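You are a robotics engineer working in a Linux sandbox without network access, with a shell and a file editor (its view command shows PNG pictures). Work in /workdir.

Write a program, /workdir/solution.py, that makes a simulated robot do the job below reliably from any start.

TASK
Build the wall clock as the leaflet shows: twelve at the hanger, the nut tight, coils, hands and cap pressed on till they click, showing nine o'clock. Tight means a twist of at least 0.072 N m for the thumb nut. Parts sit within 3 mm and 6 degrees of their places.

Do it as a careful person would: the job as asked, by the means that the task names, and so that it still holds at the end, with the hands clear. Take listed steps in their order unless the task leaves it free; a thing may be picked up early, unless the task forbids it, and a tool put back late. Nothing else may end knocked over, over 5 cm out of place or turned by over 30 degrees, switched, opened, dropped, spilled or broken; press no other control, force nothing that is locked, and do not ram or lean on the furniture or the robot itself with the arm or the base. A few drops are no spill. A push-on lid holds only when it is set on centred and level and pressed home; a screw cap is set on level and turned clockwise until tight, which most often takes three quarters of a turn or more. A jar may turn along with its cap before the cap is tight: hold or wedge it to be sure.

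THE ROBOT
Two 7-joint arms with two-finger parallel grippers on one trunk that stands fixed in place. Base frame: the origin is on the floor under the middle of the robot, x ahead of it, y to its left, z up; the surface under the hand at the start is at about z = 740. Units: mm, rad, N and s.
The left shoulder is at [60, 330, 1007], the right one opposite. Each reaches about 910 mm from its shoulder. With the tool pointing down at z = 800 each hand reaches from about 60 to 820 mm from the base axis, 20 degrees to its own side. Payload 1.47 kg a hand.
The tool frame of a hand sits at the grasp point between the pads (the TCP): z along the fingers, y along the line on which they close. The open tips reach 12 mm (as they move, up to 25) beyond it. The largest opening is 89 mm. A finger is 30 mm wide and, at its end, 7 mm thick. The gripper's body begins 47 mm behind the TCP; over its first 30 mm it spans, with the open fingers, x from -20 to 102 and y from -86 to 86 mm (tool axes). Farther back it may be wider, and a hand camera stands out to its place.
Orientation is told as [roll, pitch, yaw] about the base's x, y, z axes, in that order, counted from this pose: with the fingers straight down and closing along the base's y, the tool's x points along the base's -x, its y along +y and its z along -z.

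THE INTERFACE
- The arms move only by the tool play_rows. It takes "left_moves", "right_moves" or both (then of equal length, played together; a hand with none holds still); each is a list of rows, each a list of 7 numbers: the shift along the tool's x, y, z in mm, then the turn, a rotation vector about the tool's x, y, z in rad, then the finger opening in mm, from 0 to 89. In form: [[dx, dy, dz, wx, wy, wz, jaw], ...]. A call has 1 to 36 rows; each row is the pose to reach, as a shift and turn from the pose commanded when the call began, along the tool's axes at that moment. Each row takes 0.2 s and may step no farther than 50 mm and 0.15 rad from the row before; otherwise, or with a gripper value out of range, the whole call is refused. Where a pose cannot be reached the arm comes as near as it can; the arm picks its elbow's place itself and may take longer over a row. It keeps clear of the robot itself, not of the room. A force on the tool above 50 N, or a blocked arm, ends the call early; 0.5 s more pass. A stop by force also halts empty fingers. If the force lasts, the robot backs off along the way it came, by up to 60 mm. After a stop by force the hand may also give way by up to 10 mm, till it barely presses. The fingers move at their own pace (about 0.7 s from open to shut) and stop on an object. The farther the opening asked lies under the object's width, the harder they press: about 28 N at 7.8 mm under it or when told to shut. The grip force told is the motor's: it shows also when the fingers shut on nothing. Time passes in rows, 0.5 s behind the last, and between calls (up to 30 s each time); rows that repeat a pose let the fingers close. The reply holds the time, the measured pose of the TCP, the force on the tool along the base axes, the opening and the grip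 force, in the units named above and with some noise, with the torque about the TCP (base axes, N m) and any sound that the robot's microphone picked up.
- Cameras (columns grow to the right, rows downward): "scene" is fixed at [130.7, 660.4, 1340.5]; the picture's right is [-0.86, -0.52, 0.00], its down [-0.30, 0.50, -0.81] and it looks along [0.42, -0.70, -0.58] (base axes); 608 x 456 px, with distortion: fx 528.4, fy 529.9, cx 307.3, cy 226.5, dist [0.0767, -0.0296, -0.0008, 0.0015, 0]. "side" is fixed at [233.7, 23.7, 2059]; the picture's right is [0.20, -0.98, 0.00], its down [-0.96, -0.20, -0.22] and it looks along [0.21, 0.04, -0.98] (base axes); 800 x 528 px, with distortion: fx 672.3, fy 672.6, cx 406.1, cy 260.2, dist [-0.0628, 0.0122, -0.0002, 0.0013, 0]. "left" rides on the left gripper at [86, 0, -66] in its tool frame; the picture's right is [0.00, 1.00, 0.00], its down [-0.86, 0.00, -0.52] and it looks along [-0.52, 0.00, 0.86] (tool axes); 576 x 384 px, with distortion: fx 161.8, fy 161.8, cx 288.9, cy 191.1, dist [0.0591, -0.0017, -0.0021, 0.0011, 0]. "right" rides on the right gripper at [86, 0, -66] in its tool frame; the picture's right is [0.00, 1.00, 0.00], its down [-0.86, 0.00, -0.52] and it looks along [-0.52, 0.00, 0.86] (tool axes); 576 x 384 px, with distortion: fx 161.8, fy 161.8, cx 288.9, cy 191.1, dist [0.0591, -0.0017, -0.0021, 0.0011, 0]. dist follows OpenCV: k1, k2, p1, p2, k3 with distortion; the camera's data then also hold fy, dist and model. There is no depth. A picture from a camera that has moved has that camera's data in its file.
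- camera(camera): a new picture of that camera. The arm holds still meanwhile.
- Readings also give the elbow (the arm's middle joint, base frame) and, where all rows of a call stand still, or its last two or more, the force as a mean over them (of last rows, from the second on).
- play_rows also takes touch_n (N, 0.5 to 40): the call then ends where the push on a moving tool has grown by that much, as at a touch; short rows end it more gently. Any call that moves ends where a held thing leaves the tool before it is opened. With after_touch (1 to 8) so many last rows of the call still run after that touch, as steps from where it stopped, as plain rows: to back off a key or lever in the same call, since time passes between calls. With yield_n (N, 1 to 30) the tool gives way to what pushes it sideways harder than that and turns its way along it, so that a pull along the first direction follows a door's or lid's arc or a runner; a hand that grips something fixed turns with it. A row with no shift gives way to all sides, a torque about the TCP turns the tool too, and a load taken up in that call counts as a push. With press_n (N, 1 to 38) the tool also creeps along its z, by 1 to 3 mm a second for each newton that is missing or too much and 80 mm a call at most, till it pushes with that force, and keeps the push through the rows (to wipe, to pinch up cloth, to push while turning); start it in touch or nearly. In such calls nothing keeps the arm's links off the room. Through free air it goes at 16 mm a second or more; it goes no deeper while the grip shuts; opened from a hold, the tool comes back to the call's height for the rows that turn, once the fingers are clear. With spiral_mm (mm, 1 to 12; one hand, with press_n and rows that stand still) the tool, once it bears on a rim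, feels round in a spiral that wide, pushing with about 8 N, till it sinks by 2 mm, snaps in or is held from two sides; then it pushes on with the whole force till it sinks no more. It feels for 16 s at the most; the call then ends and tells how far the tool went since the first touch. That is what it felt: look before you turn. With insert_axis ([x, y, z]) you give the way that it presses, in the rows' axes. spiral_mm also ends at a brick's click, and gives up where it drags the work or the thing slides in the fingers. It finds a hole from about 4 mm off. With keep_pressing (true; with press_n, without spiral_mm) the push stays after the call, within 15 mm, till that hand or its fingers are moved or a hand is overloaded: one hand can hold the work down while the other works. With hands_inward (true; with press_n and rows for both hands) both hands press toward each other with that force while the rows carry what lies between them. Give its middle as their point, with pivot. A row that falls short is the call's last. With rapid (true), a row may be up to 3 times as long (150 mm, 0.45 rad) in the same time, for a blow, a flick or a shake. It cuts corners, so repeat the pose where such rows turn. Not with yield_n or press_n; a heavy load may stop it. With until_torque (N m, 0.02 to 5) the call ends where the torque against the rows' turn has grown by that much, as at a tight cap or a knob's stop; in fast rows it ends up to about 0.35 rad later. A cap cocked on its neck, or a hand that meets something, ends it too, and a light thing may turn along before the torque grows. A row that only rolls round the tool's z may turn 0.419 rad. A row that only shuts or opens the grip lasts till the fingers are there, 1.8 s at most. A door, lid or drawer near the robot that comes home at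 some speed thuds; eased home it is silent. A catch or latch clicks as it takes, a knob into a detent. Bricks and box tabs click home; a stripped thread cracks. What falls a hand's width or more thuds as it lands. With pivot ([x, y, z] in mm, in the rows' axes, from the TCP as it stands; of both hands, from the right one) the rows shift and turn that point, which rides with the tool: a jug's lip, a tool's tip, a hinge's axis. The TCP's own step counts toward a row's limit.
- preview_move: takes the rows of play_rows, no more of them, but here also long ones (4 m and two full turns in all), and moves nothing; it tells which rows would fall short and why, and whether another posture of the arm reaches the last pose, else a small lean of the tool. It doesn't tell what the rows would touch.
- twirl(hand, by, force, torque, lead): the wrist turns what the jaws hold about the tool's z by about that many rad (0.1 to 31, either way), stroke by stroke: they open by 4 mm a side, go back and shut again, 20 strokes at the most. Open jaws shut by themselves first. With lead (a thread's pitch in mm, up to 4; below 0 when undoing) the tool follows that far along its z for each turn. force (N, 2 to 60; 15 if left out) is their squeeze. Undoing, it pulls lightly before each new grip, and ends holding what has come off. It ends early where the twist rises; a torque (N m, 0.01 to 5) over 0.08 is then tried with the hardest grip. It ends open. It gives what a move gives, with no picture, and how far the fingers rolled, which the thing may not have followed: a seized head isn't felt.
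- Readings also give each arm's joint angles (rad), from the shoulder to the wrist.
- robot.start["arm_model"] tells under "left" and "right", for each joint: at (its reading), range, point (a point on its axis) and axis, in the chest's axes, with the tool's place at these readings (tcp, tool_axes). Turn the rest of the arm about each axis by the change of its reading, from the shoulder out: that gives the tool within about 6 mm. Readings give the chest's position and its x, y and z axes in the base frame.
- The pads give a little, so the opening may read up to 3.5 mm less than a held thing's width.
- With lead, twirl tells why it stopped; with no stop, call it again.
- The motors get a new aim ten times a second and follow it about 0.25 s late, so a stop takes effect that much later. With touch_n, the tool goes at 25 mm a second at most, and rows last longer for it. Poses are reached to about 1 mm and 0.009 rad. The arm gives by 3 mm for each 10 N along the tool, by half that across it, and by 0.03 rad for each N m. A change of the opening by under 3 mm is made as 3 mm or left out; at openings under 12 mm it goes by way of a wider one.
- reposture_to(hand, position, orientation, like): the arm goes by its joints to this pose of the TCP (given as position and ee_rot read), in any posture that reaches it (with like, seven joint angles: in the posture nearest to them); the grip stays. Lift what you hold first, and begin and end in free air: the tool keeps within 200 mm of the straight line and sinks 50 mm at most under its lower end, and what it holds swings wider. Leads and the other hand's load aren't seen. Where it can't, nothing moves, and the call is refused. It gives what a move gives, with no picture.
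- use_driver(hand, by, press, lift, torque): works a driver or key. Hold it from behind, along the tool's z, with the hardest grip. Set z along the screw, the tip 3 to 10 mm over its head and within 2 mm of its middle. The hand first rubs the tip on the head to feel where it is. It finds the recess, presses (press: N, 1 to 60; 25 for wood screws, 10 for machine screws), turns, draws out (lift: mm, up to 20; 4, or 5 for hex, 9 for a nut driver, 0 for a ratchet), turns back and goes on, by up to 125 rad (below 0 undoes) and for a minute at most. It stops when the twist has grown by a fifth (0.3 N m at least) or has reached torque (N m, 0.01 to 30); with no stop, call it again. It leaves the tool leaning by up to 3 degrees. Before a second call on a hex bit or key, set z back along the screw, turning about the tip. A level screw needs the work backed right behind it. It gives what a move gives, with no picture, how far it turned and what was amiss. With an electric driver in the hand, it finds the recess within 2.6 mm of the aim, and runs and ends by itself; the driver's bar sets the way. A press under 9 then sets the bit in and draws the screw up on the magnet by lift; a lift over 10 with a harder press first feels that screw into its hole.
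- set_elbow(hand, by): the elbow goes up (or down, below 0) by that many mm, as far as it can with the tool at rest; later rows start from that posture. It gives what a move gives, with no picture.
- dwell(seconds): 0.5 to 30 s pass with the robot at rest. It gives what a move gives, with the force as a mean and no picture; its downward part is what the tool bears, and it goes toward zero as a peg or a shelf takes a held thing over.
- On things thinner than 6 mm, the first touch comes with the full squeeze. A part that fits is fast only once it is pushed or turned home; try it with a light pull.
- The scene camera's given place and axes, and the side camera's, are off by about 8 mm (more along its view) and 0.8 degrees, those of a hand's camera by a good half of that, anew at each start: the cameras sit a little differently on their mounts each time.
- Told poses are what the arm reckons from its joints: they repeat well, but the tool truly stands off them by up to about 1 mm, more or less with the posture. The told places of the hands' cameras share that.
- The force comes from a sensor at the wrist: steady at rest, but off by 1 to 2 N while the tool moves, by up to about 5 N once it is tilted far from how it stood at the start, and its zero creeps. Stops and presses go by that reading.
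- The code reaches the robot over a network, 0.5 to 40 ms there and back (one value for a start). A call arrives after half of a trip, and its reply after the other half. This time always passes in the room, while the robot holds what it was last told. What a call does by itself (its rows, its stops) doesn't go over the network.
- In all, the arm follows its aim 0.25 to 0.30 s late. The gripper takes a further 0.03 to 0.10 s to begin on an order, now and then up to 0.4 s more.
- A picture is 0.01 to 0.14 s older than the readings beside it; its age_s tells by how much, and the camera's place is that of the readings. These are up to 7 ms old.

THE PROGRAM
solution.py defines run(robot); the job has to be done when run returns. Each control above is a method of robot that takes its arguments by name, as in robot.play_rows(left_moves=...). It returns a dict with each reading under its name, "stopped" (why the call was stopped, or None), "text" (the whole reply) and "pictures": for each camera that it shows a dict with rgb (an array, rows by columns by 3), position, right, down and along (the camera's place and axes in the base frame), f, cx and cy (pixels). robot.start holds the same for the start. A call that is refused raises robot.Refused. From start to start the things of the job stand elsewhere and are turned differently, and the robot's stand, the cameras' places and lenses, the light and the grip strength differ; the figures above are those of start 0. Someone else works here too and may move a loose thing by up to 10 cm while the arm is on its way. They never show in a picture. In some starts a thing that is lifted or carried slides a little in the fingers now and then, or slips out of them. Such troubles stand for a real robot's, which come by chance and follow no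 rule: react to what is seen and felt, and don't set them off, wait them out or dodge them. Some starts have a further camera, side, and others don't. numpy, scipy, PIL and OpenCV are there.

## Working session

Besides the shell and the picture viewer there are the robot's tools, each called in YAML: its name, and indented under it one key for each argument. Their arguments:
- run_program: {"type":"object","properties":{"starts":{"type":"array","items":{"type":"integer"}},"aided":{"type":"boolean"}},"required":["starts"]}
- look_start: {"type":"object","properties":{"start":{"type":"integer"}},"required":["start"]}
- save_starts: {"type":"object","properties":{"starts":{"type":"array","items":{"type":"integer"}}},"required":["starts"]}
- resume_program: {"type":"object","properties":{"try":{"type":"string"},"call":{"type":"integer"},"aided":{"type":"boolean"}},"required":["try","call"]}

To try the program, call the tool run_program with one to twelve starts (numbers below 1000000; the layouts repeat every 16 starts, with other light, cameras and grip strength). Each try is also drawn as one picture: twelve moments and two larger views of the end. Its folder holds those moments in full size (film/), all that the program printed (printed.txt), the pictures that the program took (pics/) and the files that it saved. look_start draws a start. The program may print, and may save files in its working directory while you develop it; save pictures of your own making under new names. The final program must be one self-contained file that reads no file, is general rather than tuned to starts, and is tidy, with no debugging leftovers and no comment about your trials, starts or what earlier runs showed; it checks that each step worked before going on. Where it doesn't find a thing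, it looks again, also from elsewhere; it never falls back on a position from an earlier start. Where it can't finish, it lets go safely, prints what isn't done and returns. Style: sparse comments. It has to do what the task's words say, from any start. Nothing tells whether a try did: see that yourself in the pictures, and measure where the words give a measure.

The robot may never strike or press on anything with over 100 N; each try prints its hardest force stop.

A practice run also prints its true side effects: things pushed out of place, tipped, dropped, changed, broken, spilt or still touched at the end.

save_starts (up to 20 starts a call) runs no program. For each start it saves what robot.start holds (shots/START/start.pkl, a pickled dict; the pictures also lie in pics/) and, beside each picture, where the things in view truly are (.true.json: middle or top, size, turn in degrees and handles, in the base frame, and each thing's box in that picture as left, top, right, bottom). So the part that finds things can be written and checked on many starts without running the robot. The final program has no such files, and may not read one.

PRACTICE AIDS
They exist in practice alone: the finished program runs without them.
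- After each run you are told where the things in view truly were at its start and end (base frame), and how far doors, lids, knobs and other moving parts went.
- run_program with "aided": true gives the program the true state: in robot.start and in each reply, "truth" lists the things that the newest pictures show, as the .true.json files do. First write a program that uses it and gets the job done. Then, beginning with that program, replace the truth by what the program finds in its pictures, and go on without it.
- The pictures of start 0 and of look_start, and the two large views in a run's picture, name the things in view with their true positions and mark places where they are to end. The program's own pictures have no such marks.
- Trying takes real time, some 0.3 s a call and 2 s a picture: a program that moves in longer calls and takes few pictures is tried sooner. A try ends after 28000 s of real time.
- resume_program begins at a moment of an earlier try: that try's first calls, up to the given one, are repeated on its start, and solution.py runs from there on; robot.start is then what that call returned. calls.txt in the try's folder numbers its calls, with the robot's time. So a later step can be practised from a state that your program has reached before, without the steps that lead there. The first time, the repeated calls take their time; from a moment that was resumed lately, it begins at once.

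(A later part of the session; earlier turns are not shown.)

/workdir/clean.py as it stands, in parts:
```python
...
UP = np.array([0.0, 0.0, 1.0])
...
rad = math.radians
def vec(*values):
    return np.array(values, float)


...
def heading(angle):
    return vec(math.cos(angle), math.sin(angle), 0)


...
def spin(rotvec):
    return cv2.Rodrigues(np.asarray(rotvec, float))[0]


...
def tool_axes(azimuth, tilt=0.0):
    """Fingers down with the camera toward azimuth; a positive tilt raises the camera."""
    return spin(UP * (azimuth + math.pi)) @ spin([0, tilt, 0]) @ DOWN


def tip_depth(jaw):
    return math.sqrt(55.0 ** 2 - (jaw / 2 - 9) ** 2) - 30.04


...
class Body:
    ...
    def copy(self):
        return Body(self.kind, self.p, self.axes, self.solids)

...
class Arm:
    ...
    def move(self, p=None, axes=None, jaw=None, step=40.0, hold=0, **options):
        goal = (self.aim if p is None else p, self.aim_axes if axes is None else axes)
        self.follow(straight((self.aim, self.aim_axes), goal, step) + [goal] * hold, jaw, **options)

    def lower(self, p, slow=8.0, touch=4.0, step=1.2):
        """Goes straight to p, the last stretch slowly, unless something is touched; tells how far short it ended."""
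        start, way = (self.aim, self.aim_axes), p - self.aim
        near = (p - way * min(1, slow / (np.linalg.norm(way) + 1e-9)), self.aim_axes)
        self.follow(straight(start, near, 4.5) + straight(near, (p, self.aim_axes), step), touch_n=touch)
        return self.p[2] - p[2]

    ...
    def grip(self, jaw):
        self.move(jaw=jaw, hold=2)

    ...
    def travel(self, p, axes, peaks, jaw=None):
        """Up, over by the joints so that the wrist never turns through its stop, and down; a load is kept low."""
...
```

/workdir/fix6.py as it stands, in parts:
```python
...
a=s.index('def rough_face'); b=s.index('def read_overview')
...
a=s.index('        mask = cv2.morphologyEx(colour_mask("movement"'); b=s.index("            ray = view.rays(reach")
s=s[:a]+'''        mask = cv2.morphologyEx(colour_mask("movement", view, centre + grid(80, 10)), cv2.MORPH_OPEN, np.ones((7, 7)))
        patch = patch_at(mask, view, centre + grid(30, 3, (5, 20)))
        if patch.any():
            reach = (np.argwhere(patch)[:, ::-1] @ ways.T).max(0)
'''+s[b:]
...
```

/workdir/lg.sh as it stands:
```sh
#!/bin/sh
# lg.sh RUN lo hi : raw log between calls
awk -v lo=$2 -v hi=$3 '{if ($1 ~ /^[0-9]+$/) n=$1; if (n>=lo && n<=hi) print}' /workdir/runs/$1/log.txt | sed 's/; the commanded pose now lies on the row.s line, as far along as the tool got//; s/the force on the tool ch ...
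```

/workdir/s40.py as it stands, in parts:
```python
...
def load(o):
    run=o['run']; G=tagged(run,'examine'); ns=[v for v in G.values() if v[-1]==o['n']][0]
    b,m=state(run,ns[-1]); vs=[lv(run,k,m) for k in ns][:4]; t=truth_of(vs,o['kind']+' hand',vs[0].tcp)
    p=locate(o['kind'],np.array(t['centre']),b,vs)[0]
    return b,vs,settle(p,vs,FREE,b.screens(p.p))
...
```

```bash
cd /workdir && ./lg.sh 035_start26 396 431 215 | grep -v camera | cut -c1-250; sed -n '/^def locate/,$p' p5_find.py
```

```text
   >>>   fit1 hour shift [0.8 0.2 0. ] tool [ 0.4 -0.7  0. ] sc 0.59
397 left=(11, [0.05, 0.08, 24.05, 0.0, 0.0, 0.0, 25.8]) touch_n=4.0 -> 1031.2 [664.3, -49.5, 778.8] [0.0, -0.001, 2.424] [-0.1, -0.3, -0.1] [0.04, 0.0, 0.0] 25.6 0.1 []
398 left=(3, [0.0, 0.0, 0.0, 0.0, 0.0, 0.0, 0.0]) -> 1032.6 [664.4, -49.5, 778.9] [0.0, -0.001, 2.424] [-0.1, -0.2, -0.3] [0.04, -0.01, 0.0] 14.1 27.8 []
   >>> seize left width 14.1 [0.1s]
399 left=(3, [-0.01, -0.01, -20.0, 0.0, 0.0, 0.0, 0.0]) -> 1033.8 [663.5, -50.3, 798.0] [0.0, -0.003, 2.423] [-0.3, -0.3, -0.6] [0.07, -0.03, 0.0] 14.1 27.6 []
400 left=(17, [-167.21, -107.61, -44.4, 0.0, -0.0, 0.87, 0.0]) -> 1037.8 [609.1, 141.1, 843.8] [-0.002, 0.0, 1.562] [0.0, -0.4, -0.2] [0.06, 0.02, 0.0] 13.2 28.2 []
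   >>>   refcheck face [0.3 0.1 0. ] 0.34
   >>>   fit1 hour shift [-0.1 -0.1 -0.5] tool [0.1 0.1 0.5] sc 0.40
   >>> held_as_seen expected [609.2 141.1 816.9] seen hour p[609.2 141.1 817.6] yaw 94.6 tilt 0 sc 0.00 | err [3.1 0.5 2.1] T8 dyaw -14.4 [0.0s]
402 left=(1, [-0.05, 0.07, 0.82, 0.0, 0.0, 0.09, 0.0]) -> 1038.8 [609.2, 141.3, 842.2] [-0.002, 0.0, 1.468] [0.1, 0.3, 0.0] [-0.04, 0.01, -0.01] 13.2 27.6 []
   >>> hover [608.9 141.2 815.2] [0.2s]
403 left=(26, [0.01, 0.1, 28.84, 0.0, 0.0, 0.0, 0.0]) touch_n=3.0 -> 1043.5 [609.5, 141.3, 823.0] [-0.002, 0.002, 1.468] [-0.4, -0.4, -0.2] [0.07, -0.05, -0.01] 13.2 27.5 ["stopped in row 21 (left hand): TOUCH"]
   >>> lower short 9.34 foot [609.5 141.2 796.8] F [-0.4 -0.4 -0.2] [0.0s]
404 left=(35, [0.02, 0.11, -0.09, 0.0, 0.0, 0.0, 0.0]) press_n=3.0 -> 1051.1 [608.3, 141.2, 817.1] [-0.002, 0.0, 1.468] [-0.2, -0.8, 2.6] [0.14, -0.08, -0.01] 13.2 28.2 []
405 left=(4, [0.0, 0.01, 3.44, 0.0, 0.0, 0.0, 0.0]) touch_n=3.0 -> 1052.5 [608.1, 141.4, 817.2] [-0.002, 0.0, 1.468] [-0.3, -0.4, 0.9] [0.09, -0.11, -0.01] 13.2 27.9 ["stopped in row 4 (left hand): TOUCH"]
   >>> lower short 3.54 foot [608.2 141.4 791. ] F [-0.3 -0.4  0.9] [0.0s]
   >>> ease_in off [-0.8  0.2  2. ] [0.0s]
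406 left=(6, [0.0, 0.0, 0.0, 0.0, 0.0, 0.0, 0.0]) press_n=22.0 insert_axis=[-0.08, 0.33, 0.94] -> 1054.2 [608.1, 141.3, 816.6] [-0.019, 0.0, 1.468] [-3.2, 0.7, 23.7] [0.21, 0.02, 0.0] 13.2 27.8 []
407 left=(6, [0.0, 0.0, 0.0, 0.0, 0.0, 0.0, 0.0]) press_n=9.0 insert_axis=[-0.08, 0.33, 0.94] -> 1056.0 [608.3, 141.2, 816.6] [-0.009, -0.002, 1.467] [0.1, -0.7, 9.4] [0.18, -0.06, 0.0] 13.2 27.6 []
408 left=(6, [0.0, 0.0, 0.0, 0.0, 0.0, 0.0, 0.0]) press_n=2.0 insert_axis=[-0.08, 0.33, 0.94] -> 1057.8 [608.5, 141.2, 816.6] [0.0, -0.002, 1.468] [-1.1, -0.3, 2.5] [0.17, -0.07, 0.0] 13.2 28.4 []
   >>> press 22.0 fastened False foot [608.5 141.2 790.4] F [-1.1 -0.3  2.5] [0.0s]
409 left=(3, [0.0, 0.0, 0.0, 0.0, 0.0, 0.0, 19.2]) -> 1059.2 [608.6, 141.4, 815.3] [0.0, -0.002, 1.468] [-0.6, -0.2, -0.2] [0.04, -0.08, 0.0] 19.1 0.1 []
410 left=(4, [-0.09, 0.0, -45.0, 0.0, 0.0, 0.0, 19.2]) -> 1060.6 [608.1, 141.6, 861.0] [-0.002, -0.002, 1.468] [-0.5, 0.1, -0.6] [-0.01, -0.05, -0.01] 19.1 0.0 []
411 left=(7, [0.16, -0.65, 20.79, 0.0, 0.0, 0.0, 7.5]) -> 1062.5 [608.2, 141.2, 839.8] [-0.002, -0.002, 1.468] [-0.5, -0.2, -0.4] [0.05, -0.06, -0.01] 6.7 0.0 []
412 left=(12, [0.01, -0.23, 20.75, 0.0, 0.0, 0.0, 7.5]) touch_n=4.0 -> 1065.5 [609.1, 140.9, 822.5] [0.0, -0.002, 1.468] [-0.3, -0.7, 0.3] [0.12, -0.04, 0.0] 6.7 0.0 ["stopped in row 12 (left hand): TOUCH"]
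413 left=(6, [0.0, 0.0, 0.0, 0.0, 0.0, 0.0, 7.5]) press_n=32.0 insert_axis=[-0.07, 0.33, 0.94] -> 1067.3 [608.0, 141.2, 820.9] [-0.028, 0.002, 1.47] [-4.1, 1.7, 33.8] [0.11, 0.14, -0.01] 7.1 1.1 ['heard: snap']
414 left=(6, [0.0, 0.0, 0.0, 0.0, 0.0, 0.0, 7.5]) press_n=9.0 insert_axis=[-0.07, 0.33, 0.94] -> 1069.1 [608.5, 141.1, 821.2] [-0.011, 0.0, 1.468] [-0.6, 0.1, 9.7] [0.05, -0.04, 0.0] 6.7 0.4 []
415 left=(6, [0.0, 0.0, 0.0, 0.0, 0.0, 0.0, 7.5]) press_n=2.0 insert_axis=[-0.07, 0.33, 0.94] -> 1070.9 [608.4, 141.4, 821.4] [-0.002, 0.0, 1.468] [0.1, -1.2, 1.7] [-0.03, -0.04, 0.0] 6.7 0.1 []
   >>> press 32.0 fastened True foot None F [ 0.1 -1.2  1.7] [0.0s]
416 left=(4, [0.0, -0.08, -40.0, 0.0, 0.0, 0.0, 7.5]) -> 1072.2 [608.2, 141.0, 860.5] [-0.002, -0.002, 1.469] [-0.4, -0.1, -0.3] [0.02, -0.06, 0.0] 6.7 0.0 []
   >>> push_home fastened True [0.0s]
417 left=(1, [0.0, 0.0, 0.0, 0.0, 0.0, 0.0, 7.5]) -> 1073.0 [607.9, 140.7, 860.0] [-0.002, -0.002, 1.468] [-0.5, 0.0, -0.3] [0.01, -0.06, -0.01] 6.7 0.1 []
418 reposture_to hand=left position=[608.3, 141.2, 910.95] orientation=[-0.0, -0.0, 1.47] -> 1074.3 [608.3, 140.9, 911.1] [0.0, 0.002, 1.468] [-0.5, -0.4, -0.6] [0.07, -0.05, 0.0] 6.7 0.0 []
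419 left=(13, [-20.84, -19.74, 66.56, 0.16, -0.41, 0.74, 89.0]) -> 1078.1 [630.3, 159.9, 845.0] [0.002, -0.438, 0.714] [-1.8, 0.4, 0.1] [-0.05, -0.26, -0.09] 88.8 0.0 []
421 left=(22, [38.51, 24.5, -17.87, -0.89, 0.0, -1.9, 89.0]) -> 1083.2 [582.0, 150.1, 845.0] [0.002, -0.433, 2.808] [-0.4, -1.3, -0.3] [0.18, -0.03, -0.1] 88.8 0.0 []
423 left=(22, [38.51, 24.42, -17.83, -0.88, -0.0, -1.9, 89.0]) -> 1088.2 [614.1, 114.0, 844.5] [0.004, -0.434, -1.38] [0.6, 0.3, 0.3] [0.0, 0.1, -0.05] 88.8 0.0 []
   >>> confirm face 0.37 [0.0s]
   >>> sight_post shaft p[608.9 141.4 760. ] yaw 0.0 tilt 0 sc 0.00 clock face p[608.9 141.4 776. ] yaw -0.9 tilt 0 sc 0.37 | err [0.9 0.4 0.4] T0 dyaw 0.1 [0.5s]
   >>> on_post hour p[608.4 140.7 789.6] yaw 64.5 tilt 0 sc 0.57 | err [-0.3  0.   0.1] T0 dyaw -0.5 off [-0.5 -0.6  0.6] [0.4s]
   >>> plan_fitting az 64 lean 0 x_up 0.00 pt [ 0.   0.  23.5] jaw 26 [0.0s]
425 left=(11, [26.8, -0.59, -8.16, 0.14, 0.42, 0.63, 25.8]) -> 1092.4 [608.6, 141.1, 840.6] [0.0, 0.0, -2.02] [-0.3, -0.4, -0.5] [0.06, -0.03, 0.0] 25.6 0.1 []
   >>>   fit1 hour shift [0.1 0.1 0. ] tool [0.1 0.  0. ] sc 0.58
427 left=(11, [-0.07, -0.01, 24.01, 0.0, 0.0, 0.0, 25.8]) touch_n=4.0 -> 1095.3 [608.1, 140.6, 817.0] [0.0, 0.0, -2.02] [-0.3, -0.1, -0.3] [0.02, -0.03, 0.0] 25.6 0.0 []
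428 left=(3, [0.0, 0.0, 0.0, 0.0, 0.0, 0.0, 0.0]) -> 1096.7 [608.3, 140.3, 816.2] [0.0, 0.0, -2.02] [-0.6, 0.1, 0.4] [0.02, -0.07, 0.0] 14.1 27.7 []
   >>> seize left width 14.1 [0.1s]
429 left=(6, [-0.33, 0.33, 0.42, 0.0, 0.0, -0.43, 0.0]) until_torque=0.3 -> 1098.7 [608.8, 140.4, 816.9] [0.003, 0.005, -1.59] [-1.4, 0.5, 2.2] [0.23, -0.12, -0.13] 13.2 27.9 []
430 left=(3, [0.0, 0.0, 0.0, 0.0, 0.0, 0.0, 19.2]) -> 1100.0 [608.6, 140.5, 816.0] [-0.002, 0.0, -1.592] [-0.6, -0.5, -0.7] [0.07, -0.09, 0.0] 19.1 0.1 []
431 left=(4, [0.04, 0.02, -45.0, 0.0, 0.0, 0.0, 19.2]) -> 1101.4 [608.3, 140.7, 861.9] [0.0, -0.002, -1.592] [-0.1, -0.7, -0.4] [0.1, -0.01, -0.01] 19.1 0.1 []
   >>> turn_in_place done [0.1s]
def locate(kind, centre, bench, views):
    """Poses of such a part near centre, the one that the views bear out best first."""
    others, levels = bench.screens(centre), bench.level_at(centre + grid(14, 7))
    low, top = max(levels.min(), bench.level_at(centre) - 12), min(levels.max(), bench.level_at(centre) + 12)
    centre = vec(*centre[:2], top)
    if kind == "movement":
        guesses, shifts = upright_guesses(kind, centre, bench, views) + box_guesses(centre, views), grid(2, 1, (-1, 0, 1))
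    elif kind in POINTING:
        guesses = hand_guesses(kind, centre, views) + upright_guesses(kind, centre, bench, views)
        for body in guesses:
            body.p[2] -= np.clip(bench.support(body.skin()).min(), -4, 0)
        shifts = grid(6, 1.2, (-2, -1, 0, 1, 2))
    else:
        tilts = {"coil": (0, 20, 40, 90, 120, 140, 160), "nut": (0, 20, 40, 65, 90), "cap": (0, 180)}[kind]
        guesses = [resting(kind, axes, centre, top) for axes in tipped_axes(tilts, 15)]
        shifts = grid(9, 1.3, {low - top, *np.arange(0, low - top, -2.5)})
    for body in guesses:
        slide(body, views, shifts, others)
        body.score += colour_cue(body, views)
    guesses.sort(key=lambda body: -body.score)
    likely = guesses
    if kind in POINTING:
        likely = sorted((fit(body.copy(), views, (3, 2, 1.2), FREE, others) for body in guesses[:45]), key=lambda body: -body.score)
    fitted = [settle(body.copy(), views, SHIFTS if kind == "cap" else FREE, others) for body in likely[:6]]
    if kind == "cap":
        middle = best_of(fitted).middle
        fitted = [fit(Body(kind, middle - 5 * axes[:, 2], axes), views, (0.8, 0.8), SHIFTS, others)
                  for axes in tipped_axes(range(60, 181, 15), 20)]
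    fitted = [body for body in fitted if body.tilt > (1 + (kind in ROUND)) * LEVEL or body.p[2] > bench.level_at(body.middle) + 3]
    for guess in sorted(guesses, key=lambda body: body.tilt > 0.3)[:3 if kind in ("movement", *POINTING) else 1]:
        for level in set(bench.level_at(guess.middle + grid(3, 3))):
            flat = slide(Body(kind, vec(*guess.p[:2], level), spin(UP * guess.yaw)), views, grid(4, 0.8, (-0.4, 0.4, 1.2)), others)
            flat = settle(flat, views, UPRIGHT, others)
            flat.p[2], flat.score = level, flat.score + 0.025 - 0.05 * max(0, abs(flat.p[2] - level - 0.4) - 1.5)
            fitted.append(flat)
    for body in fitted:
        gap = bench.support(body.skin()).min()
        body.score += colour_cue(body, views) - max(0, 0.03 * (gap - 1.5), -0.06 * (gap + 1))
        body.p[2] -= np.clip(gap, -1.5, 0)
    return sorted(fitted, key=lambda body: -body.score)
```

```bash
cd /workdir && python3 - <<'E'
import pickle,cv2,numpy as np
ims=[]
for run,n in (('035_start26',401),):
    r=pickle.load(open(f'runs/{run}/c{n:03d}.pkl','rb'))
    print([t for t in r['truth'] if t['name']=='hour hand'], r['left_ee_rot'])
    im=r['pictures']['left']['rgb'][110:260,214:364]
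    ims.append(cv2.resize(im,None,fx=5,fy=5,interpolation=cv2.INTER_CUBIC)[...,::-1])
cv2.imwrite('v/a.png',np.hstack(ims))
E
grep -H "pop" runs/0[123]*/log.txt | sed -E 's/runs.//; s/.log.txt//' | cut -c1-260 | head; grep -H -B1 -A12 "turn_in_place" runs/0[123]*/out.txt | grep -E "on_post (hour|minute)" | cut -c1-150 | grep -v 035_start26 | head; grep -h "held_as_seen.* seen \(hour\|minute\)" runs/0[23]*/out.txt | sed -E 's/.*seen (hour|minute).*yaw ([-0-9.]+) tilt.*T([0-9]+) dyaw ([-0-9.]+).*/\1 \2 \3 \4/' | awk '{printf "%s:%d/T%d/%.0f ", substr($1,1,1), $2,$3,$4}'
```

```text
[{'name': 'hour hand', 'centre': [605.0, 153.0, 819.0], 'size': [39.0, 14.0, 7.0], 'yaw': -71.0, 'tilt': 8, 'foot_top_z': [813.0, 825.0]}] [-0.002, 0.0, 1.562]
019_start0:378 play_rows left=(8, [0.0, 0.0, 0.0, 0.0, 0.0, 0.0, 0.0]) press_n=1.0 insert_axis=[0.3, 0.17, 0.94] -> 897.0 [504.8, 90.5, 805.5] [-0.001, -0.002, 0.012] [0.9, 0.0, 0.4] [0.0, 0.01, 0.0] 21.6 27.7 ['heard: pop']
h:94/T1/0 m:0/T0/0 h:76/T1/-1 m:-6/T2/-1 h:89/T0/0 m:3/T4/-0 h:97/T4/-0 m:-3/T5/0 h:92/T1/-0 m:2/T5/-0 h:98/T2/-2 m:4/T5/-0 h:95/T5/-0 m:4/T0/0 h:83/T1/-1 m:-4/T5/0 h:92/T0/-0 m:0/T0/0 h:85/T5/1 m:-4/T5/0 h:85/T7/0 m:4/T6/0 h:84/T5/0 m:3/T4/-0 h:95/T6/-1 m:-3/T6/-0 h:93/T6/-1 m:-1/T0/-0 h:83/T4/1 m:-4/T5/-0 h:89/T1/-0 m:4/T4/0 h:94/T1/-0 h:82/T1/-1 m:-3/T4/0 h:88/T0/-1 m:-1/T0/0 h:89/T0/0 m:4/T3/0 h:95/T5/0 m:-4/T3/-0 h:94/T8/-14 h:82/T3/-0 m:3/T5/-0 h:85/T5/1 m:-3/T4/-1 h:93/T6/-1 m:3/T4/1 
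```

View /workdir/v/a.png

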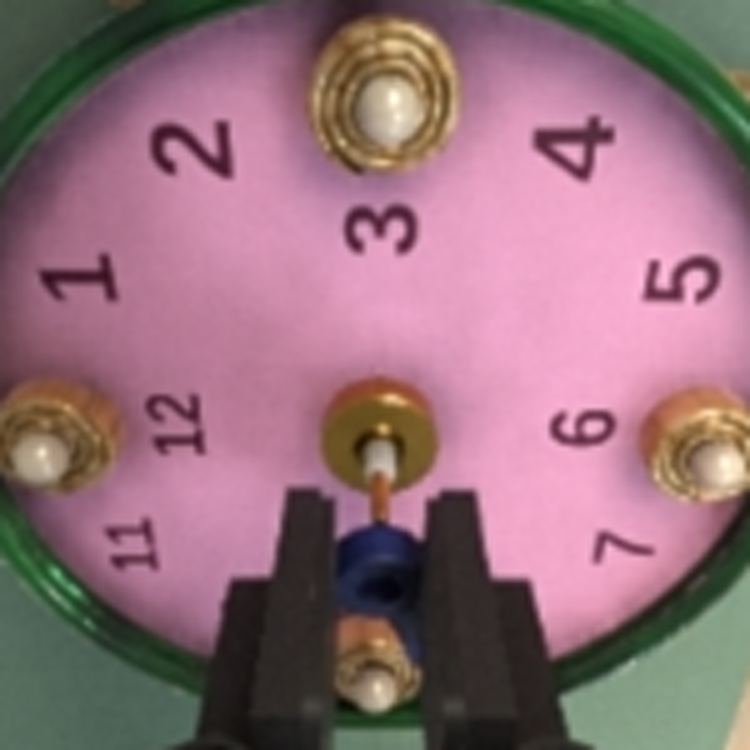

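```bash
cd /workdir && cat > x5.py <<'E'


def run(robot):
    arm = Arm(robot, 'left'); peaks = np.zeros((0, 3))
    def truth(tag):
        r = robot.camera(camera='left')
        print(tag, [(t['name'][:9], t['centre'], t['yaw'], t['tilt']) for t in r['truth'] if t['name'] in ('hour hand', 'pink clock face')], arm.force, arm.width, arm.p.round(1))
    hub = vec(608.4, 140.7, 816.4)
    axes = tool_axes(rad(64.5))
    arm.travel(hub + 24 * UP, axes, peaks, 26)
    arm.lower(hub); arm.grip(0); truth('gripped')
    for k in range(4):
        arm.move(arm.aim + 2.5 * UP, step=0.5, hold=2); truth('pull %d' % k)
    arm.move(arm.aim - 8 * UP, step=1, touch_n=5.0); truth('down')
    arm.grip(26); truth('open')
E
cat clean.py x5.py devlog.py > solution.py
```

```text
(no output)
```

resume_program:
  try: "035_start26"
  call: 424
  aided: true

```text
start 26: the program ran to its end; ended at 1108 s after 16 calls; force stops 0; side effects: none; picture: runs/036_start26/film.png
truly, at the start (base frame, mm): clock movement middle [763.0, 160.0, 776.0], turned 24.0 degrees; pink clock face middle [643.0, 335.0, 768.0], turned -140.0 degrees; hour coil middle [483.0, -9.0, 748.0], turned 17.0 degrees; hour coil middle [520.0, -52.0, 760.0], turned 154.0 degrees; hour coil middle [593.0, 15.0, 760.0], turned -90.0 degrees; hour coil middle [564.0, -40.0, 760.0], turned 110.0 degrees; thumb nut middle [548.0, -137.0, 756.0], turned -118.0 degrees; hour hand middle [656.0, -41.0, 755.0], turned -41.0 degrees; minute hand middle [686.0, -126.0, 755.0], turned -96.0 degrees; pearl cap middle [356.0, -45.0, 746.0], turned -52.0 degrees; clock case middle [621.0, 140.0, 769.0], turned -90.0 degrees; green work board middle [643.0, 140.0, 757.0], turned -90.0 degrees
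truly, at the end (base frame, mm): clock movement middle [600.0, 142.0, 785.0], turned -91.0 degrees; pink clock face middle [608.0, 142.0, 782.0], turned -91.0 degrees; hour coil middle [548.0, 142.0, 788.0], turned -173.0 degrees; hour coil middle [668.0, 141.0, 788.0], turned -159.0 degrees; hour coil middle [609.0, 201.0, 788.0], turned 22.0 degrees; hour coil middle [607.0, 82.0, 788.0], turned 48.0 degrees; thumb nut middle [608.0, 142.0, 784.0], turned -106.0 degrees; hour hand middle [613.0, 153.0, 793.0], turned -115.0 degrees; minute hand middle [686.0, -126.0, 755.0], turned -96.0 degrees; pearl cap middle [356.0, -45.0, 746.0], turned -52.0 degrees; clock case middle [621.0, 141.0, 769.0], turned -91.0 degrees; green work board middle [643.0, 140.0, 757.0], turned -90.0 degrees; clock leaflet middle [924.0, 195.0, 873.0], turned -93.0 degrees
gripped [('pink cloc', [609.0, 142.0, 782.0], -91.0, 0), ('hour hand', [614.0, 153.0, 793.0], -115.0, 0)] [ 0.  -0.5 -0.1] 14.1 [608.4 140.5 816.3]
pull 0 [('pink cloc', [608.0, 142.0, 784.0], -91.0, 0), ('hour hand', [614.0, 153.0, 794.0], -115.0, 0)] [-0.1 -0.3 -3.6] 14.1 [608.  140.5 817.2]
pull 1 [('pink cloc', [608.0, 142.0, 786.0], -91.0, 0), ('hour hand', [614.0, 153.0, 796.0], -115.0, 0)] [-0.7 -0.5 -3.7] 14.1 [608.1 140.6 819.9]
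pull 2 [('pink cloc', [608.0, 142.0, 789.0], -91.0, 0), ('hour hand', [614.0, 153.0, 799.0], -115.0, 0)] [-0.1 -0.3 -3.8] 14.1 [608.  140.5 822.8]
pull 3 [('pink cloc', [608.0, 142.0, 791.0], -91.0, 0), ('hour hand', [614.0, 153.0, 802.0], -115.0, 0)] [-0.4 -0.2 -3.9] 14.1 [607.7 140.7 825.2]
down [('pink cloc', [608.0, 142.0, 784.0], -91.0, 0), ('hour hand', [613.0, 153.0, 794.0], -115.0, 0)] [ 0.1  0.  -3.8] 14.1 [607.7 140.5 817.5]
open [('pink cloc', [608.0, 142.0, 782.0], -91.0, 0), ('hour hand', [613.0, 153.0, 793.0], -115.0, 0)] [ 0.1 -0.6 -0.5] 26.0 [608.2 140.5 818.4]
```

```bash
cd /workdir && cat > x5.py <<'E'


def run(robot):
    arm = Arm(robot, 'left'); peaks = np.zeros((0, 3))
    def truth(tag):
        r = robot.camera(camera='left')
        print(tag, [(t['name'][:4], t['centre'], t['yaw'], t['tilt']) for t in r['truth'] if t['name'] in ('hour hand', 'pink clock face')], arm.force, arm.width, arm.p.round(1))
    hub = vec(608.6, 141.2, 789)
    axes = tool_axes(rad(64.5))
    p = hub + 16 * heading(rad(64.5)) + (tip_depth(14) + 1.0) * UP
    arm.travel(p + 24 * UP, axes, peaks, 26)
    arm.lower(p); arm.grip(0); truth('gripped')
    p0 = arm.aim.copy()
    for k in range(1, 8):
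        R = spin(UP * rad(3.5 * k))
        arm.move(hub + R @ (p0 - hub), R @ axes, step=0.5, hold=2); truth('turn %d' % k)
        if np.linalg.norm(arm.force) > 20: break
    arm.grip(26); truth('open')
E
cat clean.py x5.py devlog.py > solution.py
```

```text
(no output)
```

resume_program:
  try: "035_start26"
  call: 424
  aided: true

```text
start 26: the program ran to its end; ended at 1108 s after 20 calls; force stops 0; side effects: none; picture: runs/037_start26/film.png
truly, at the start (base frame, mm): clock movement middle [763.0, 160.0, 776.0], turned 24.0 degrees; pink clock face middle [643.0, 335.0, 768.0], turned -140.0 degrees; hour coil middle [483.0, -9.0, 748.0], turned 17.0 degrees; hour coil middle [520.0, -52.0, 760.0], turned 154.0 degrees; hour coil middle [593.0, 15.0, 760.0], turned -90.0 degrees; hour coil middle [564.0, -40.0, 760.0], turned 110.0 degrees; thumb nut middle [548.0, -137.0, 756.0], turned -118.0 degrees; hour hand middle [656.0, -41.0, 755.0], turned -41.0 degrees; minute hand middle [686.0, -126.0, 755.0], turned -96.0 degrees; pearl cap middle [356.0, -45.0, 746.0], turned -52.0 degrees; clock case middle [621.0, 140.0, 769.0], turned -90.0 degrees; green work board middle [643.0, 140.0, 757.0], turned -90.0 degrees
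truly, at the end (base frame, mm): clock movement middle [600.0, 138.0, 785.0], turned -89.0 degrees; pink clock face middle [608.0, 138.0, 782.0], turned -89.0 degrees; hour coil middle [548.0, 137.0, 788.0], turned -171.0 degrees; hour coil middle [668.0, 140.0, 788.0], turned -157.0 degrees; hour coil middle [607.0, 198.0, 788.0], turned 24.0 degrees; hour coil middle [609.0, 78.0, 788.0], turned 50.0 degrees; thumb nut middle [608.0, 138.0, 784.0], turned -104.0 degrees; hour hand middle [608.0, 150.0, 792.0], turned -89.0 degrees; minute hand middle [686.0, -126.0, 755.0], turned -96.0 degrees; pearl cap middle [356.0, -45.0, 746.0], turned -52.0 degrees; clock case middle [621.0, 139.0, 769.0], turned -89.0 degrees; green work board middle [643.0, 140.0, 757.0], turned -90.0 degrees; clock leaflet middle [924.0, 195.0, 873.0], turned -93.0 degrees
gripped [('pink', [608.0, 140.0, 782.0], -91.0, 0), ('hour', [613.0, 151.0, 793.0], -115.0, 0)] [0.8 1.9 0.1] 10.7 [615.9 156.6 814.7]
turn 1 [('pink', [607.0, 139.0, 782.0], -90.0, 0), ('hour', [612.0, 151.0, 793.0], -114.0, 0)] [ 0.2  1.8 -0.2] 10.7 [614.4 156.3 814.8]
turn 2 [('pink', [607.0, 138.0, 782.0], -88.0, 0), ('hour', [612.0, 150.0, 793.0], -110.0, 0)] [ 0.5  2.9 -0.2] 5.7 [614.3 158.  814.4]
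turn 3 [('pink', [607.0, 138.0, 782.0], -88.0, 0), ('hour', [611.0, 150.0, 793.0], -108.0, 0)] [ 1.5  3.  -0.2] 5.7 [613.3 158.1 814.6]
turn 4 [('pink', [607.0, 138.0, 782.0], -89.0, 0), ('hour', [610.0, 150.0, 793.0], -101.0, 0)] [ 0.2  2.4 -0.2] 5.7 [611.6 157.9 814.5]
turn 5 [('pink', [608.0, 138.0, 783.0], -89.0, 0), ('hour', [609.0, 150.0, 793.0], -98.0, 0)] [-0.3  3.5 -0.5] 5.7 [610.5 157.8 814.6]
turn 6 [('pink', [608.0, 138.0, 783.0], -89.0, 0), ('hour', [609.0, 150.0, 793.0], -94.0, 0)] [-0.2  3.4 -0.3] 5.7 [609.4 158.2 814.3]
turn 7 [('pink', [608.0, 138.0, 782.0], -89.0, 0), ('hour', [608.0, 150.0, 793.0], -91.0, 0)] [-1.2  4.4  0.3] 5.7 [608.5 158.4 814.5]
open [('pink', [608.0, 138.0, 782.0], -89.0, 0), ('hour', [608.0, 150.0, 792.0], -89.0, 0)] [ 0.1 -0.2 -0.1] 26.0 [608.4 158.4 814.5]
```

```bash
cd /workdir && grep play_rows runs/037_start26/log.txt | sed -E 's/play_rows left=\(.*\) ->//' | cut -c1-200
```

```text
1  1091.6 [615.4, 155.2, 839.0] [-0.006, -0.007, -2.014] [-0.3, -0.3, -0.1] [0.06, -0.03, 0.0] 25.6 0.0 []
2 play_rows left=(11, [0.3, 0.02, 24.04, 0.0, 0.0, 0.0, 26.0]) touch_n=4.0 -> 1094.4 [615.6, 155.8, 814.5] [0.0, 0.0, -2.014] [-0.1, -0.3, -0.4] [0.06, -0.01, 0.0] 25.6 0.2 []
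3  1095.8 [615.9, 156.6, 814.7] [0.0, 0.002, -2.014] [0.8, 1.9, 0.1] [0.09, -0.02, 0.01] 10.7 27.9 []
5  1097.2 [614.4, 156.3, 814.8] [0.0, 0.004, -1.955] [0.2, 1.8, -0.2] [0.01, -0.04, -0.03] 10.7 27.8 []
7  1098.6 [614.3, 158.0, 814.4] [0.003, 0.0, -1.895] [0.5, 2.9, -0.2] [0.12, 0.02, -0.24] 5.7 26.6 []
9  1100.2 [613.3, 158.1, 814.6] [0.002, 0.003, -1.845] [1.5, 3.0, -0.2] [0.14, -0.06, -0.38] 5.7 26.9 []
11  1101.8 [611.6, 157.9, 814.5] [-0.002, 0.001, -1.766] [0.2, 2.4, -0.2] [0.11, 0.0, -0.01] 5.7 26.5 ['heard: pop']
13  1103.2 [610.5, 157.8, 814.6] [0.0, 0.002, -1.707] [-0.3, 3.5, -0.5] [0.16, 0.01, -0.01] 5.7 26.3 []
15  1104.7 [609.4, 158.2, 814.3] [-0.004, -0.005, -1.646] [-0.2, 3.4, -0.3] [0.1, 0.01, -0.01] 5.7 26.9 []
17  1106.1 [608.5, 158.4, 814.5] [-0.005, 0.004, -1.583] [-1.2, 4.4, 0.3] [0.04, 0.06, -0.03] 5.7 26.5 []
19  1107.9 [608.4, 158.4, 814.5] [-0.007, 0.003, -1.583] [0.1, -0.2, -0.1] [0.04, 0.03, -0.01] 26.0 0.0 ['heard: snap']
```

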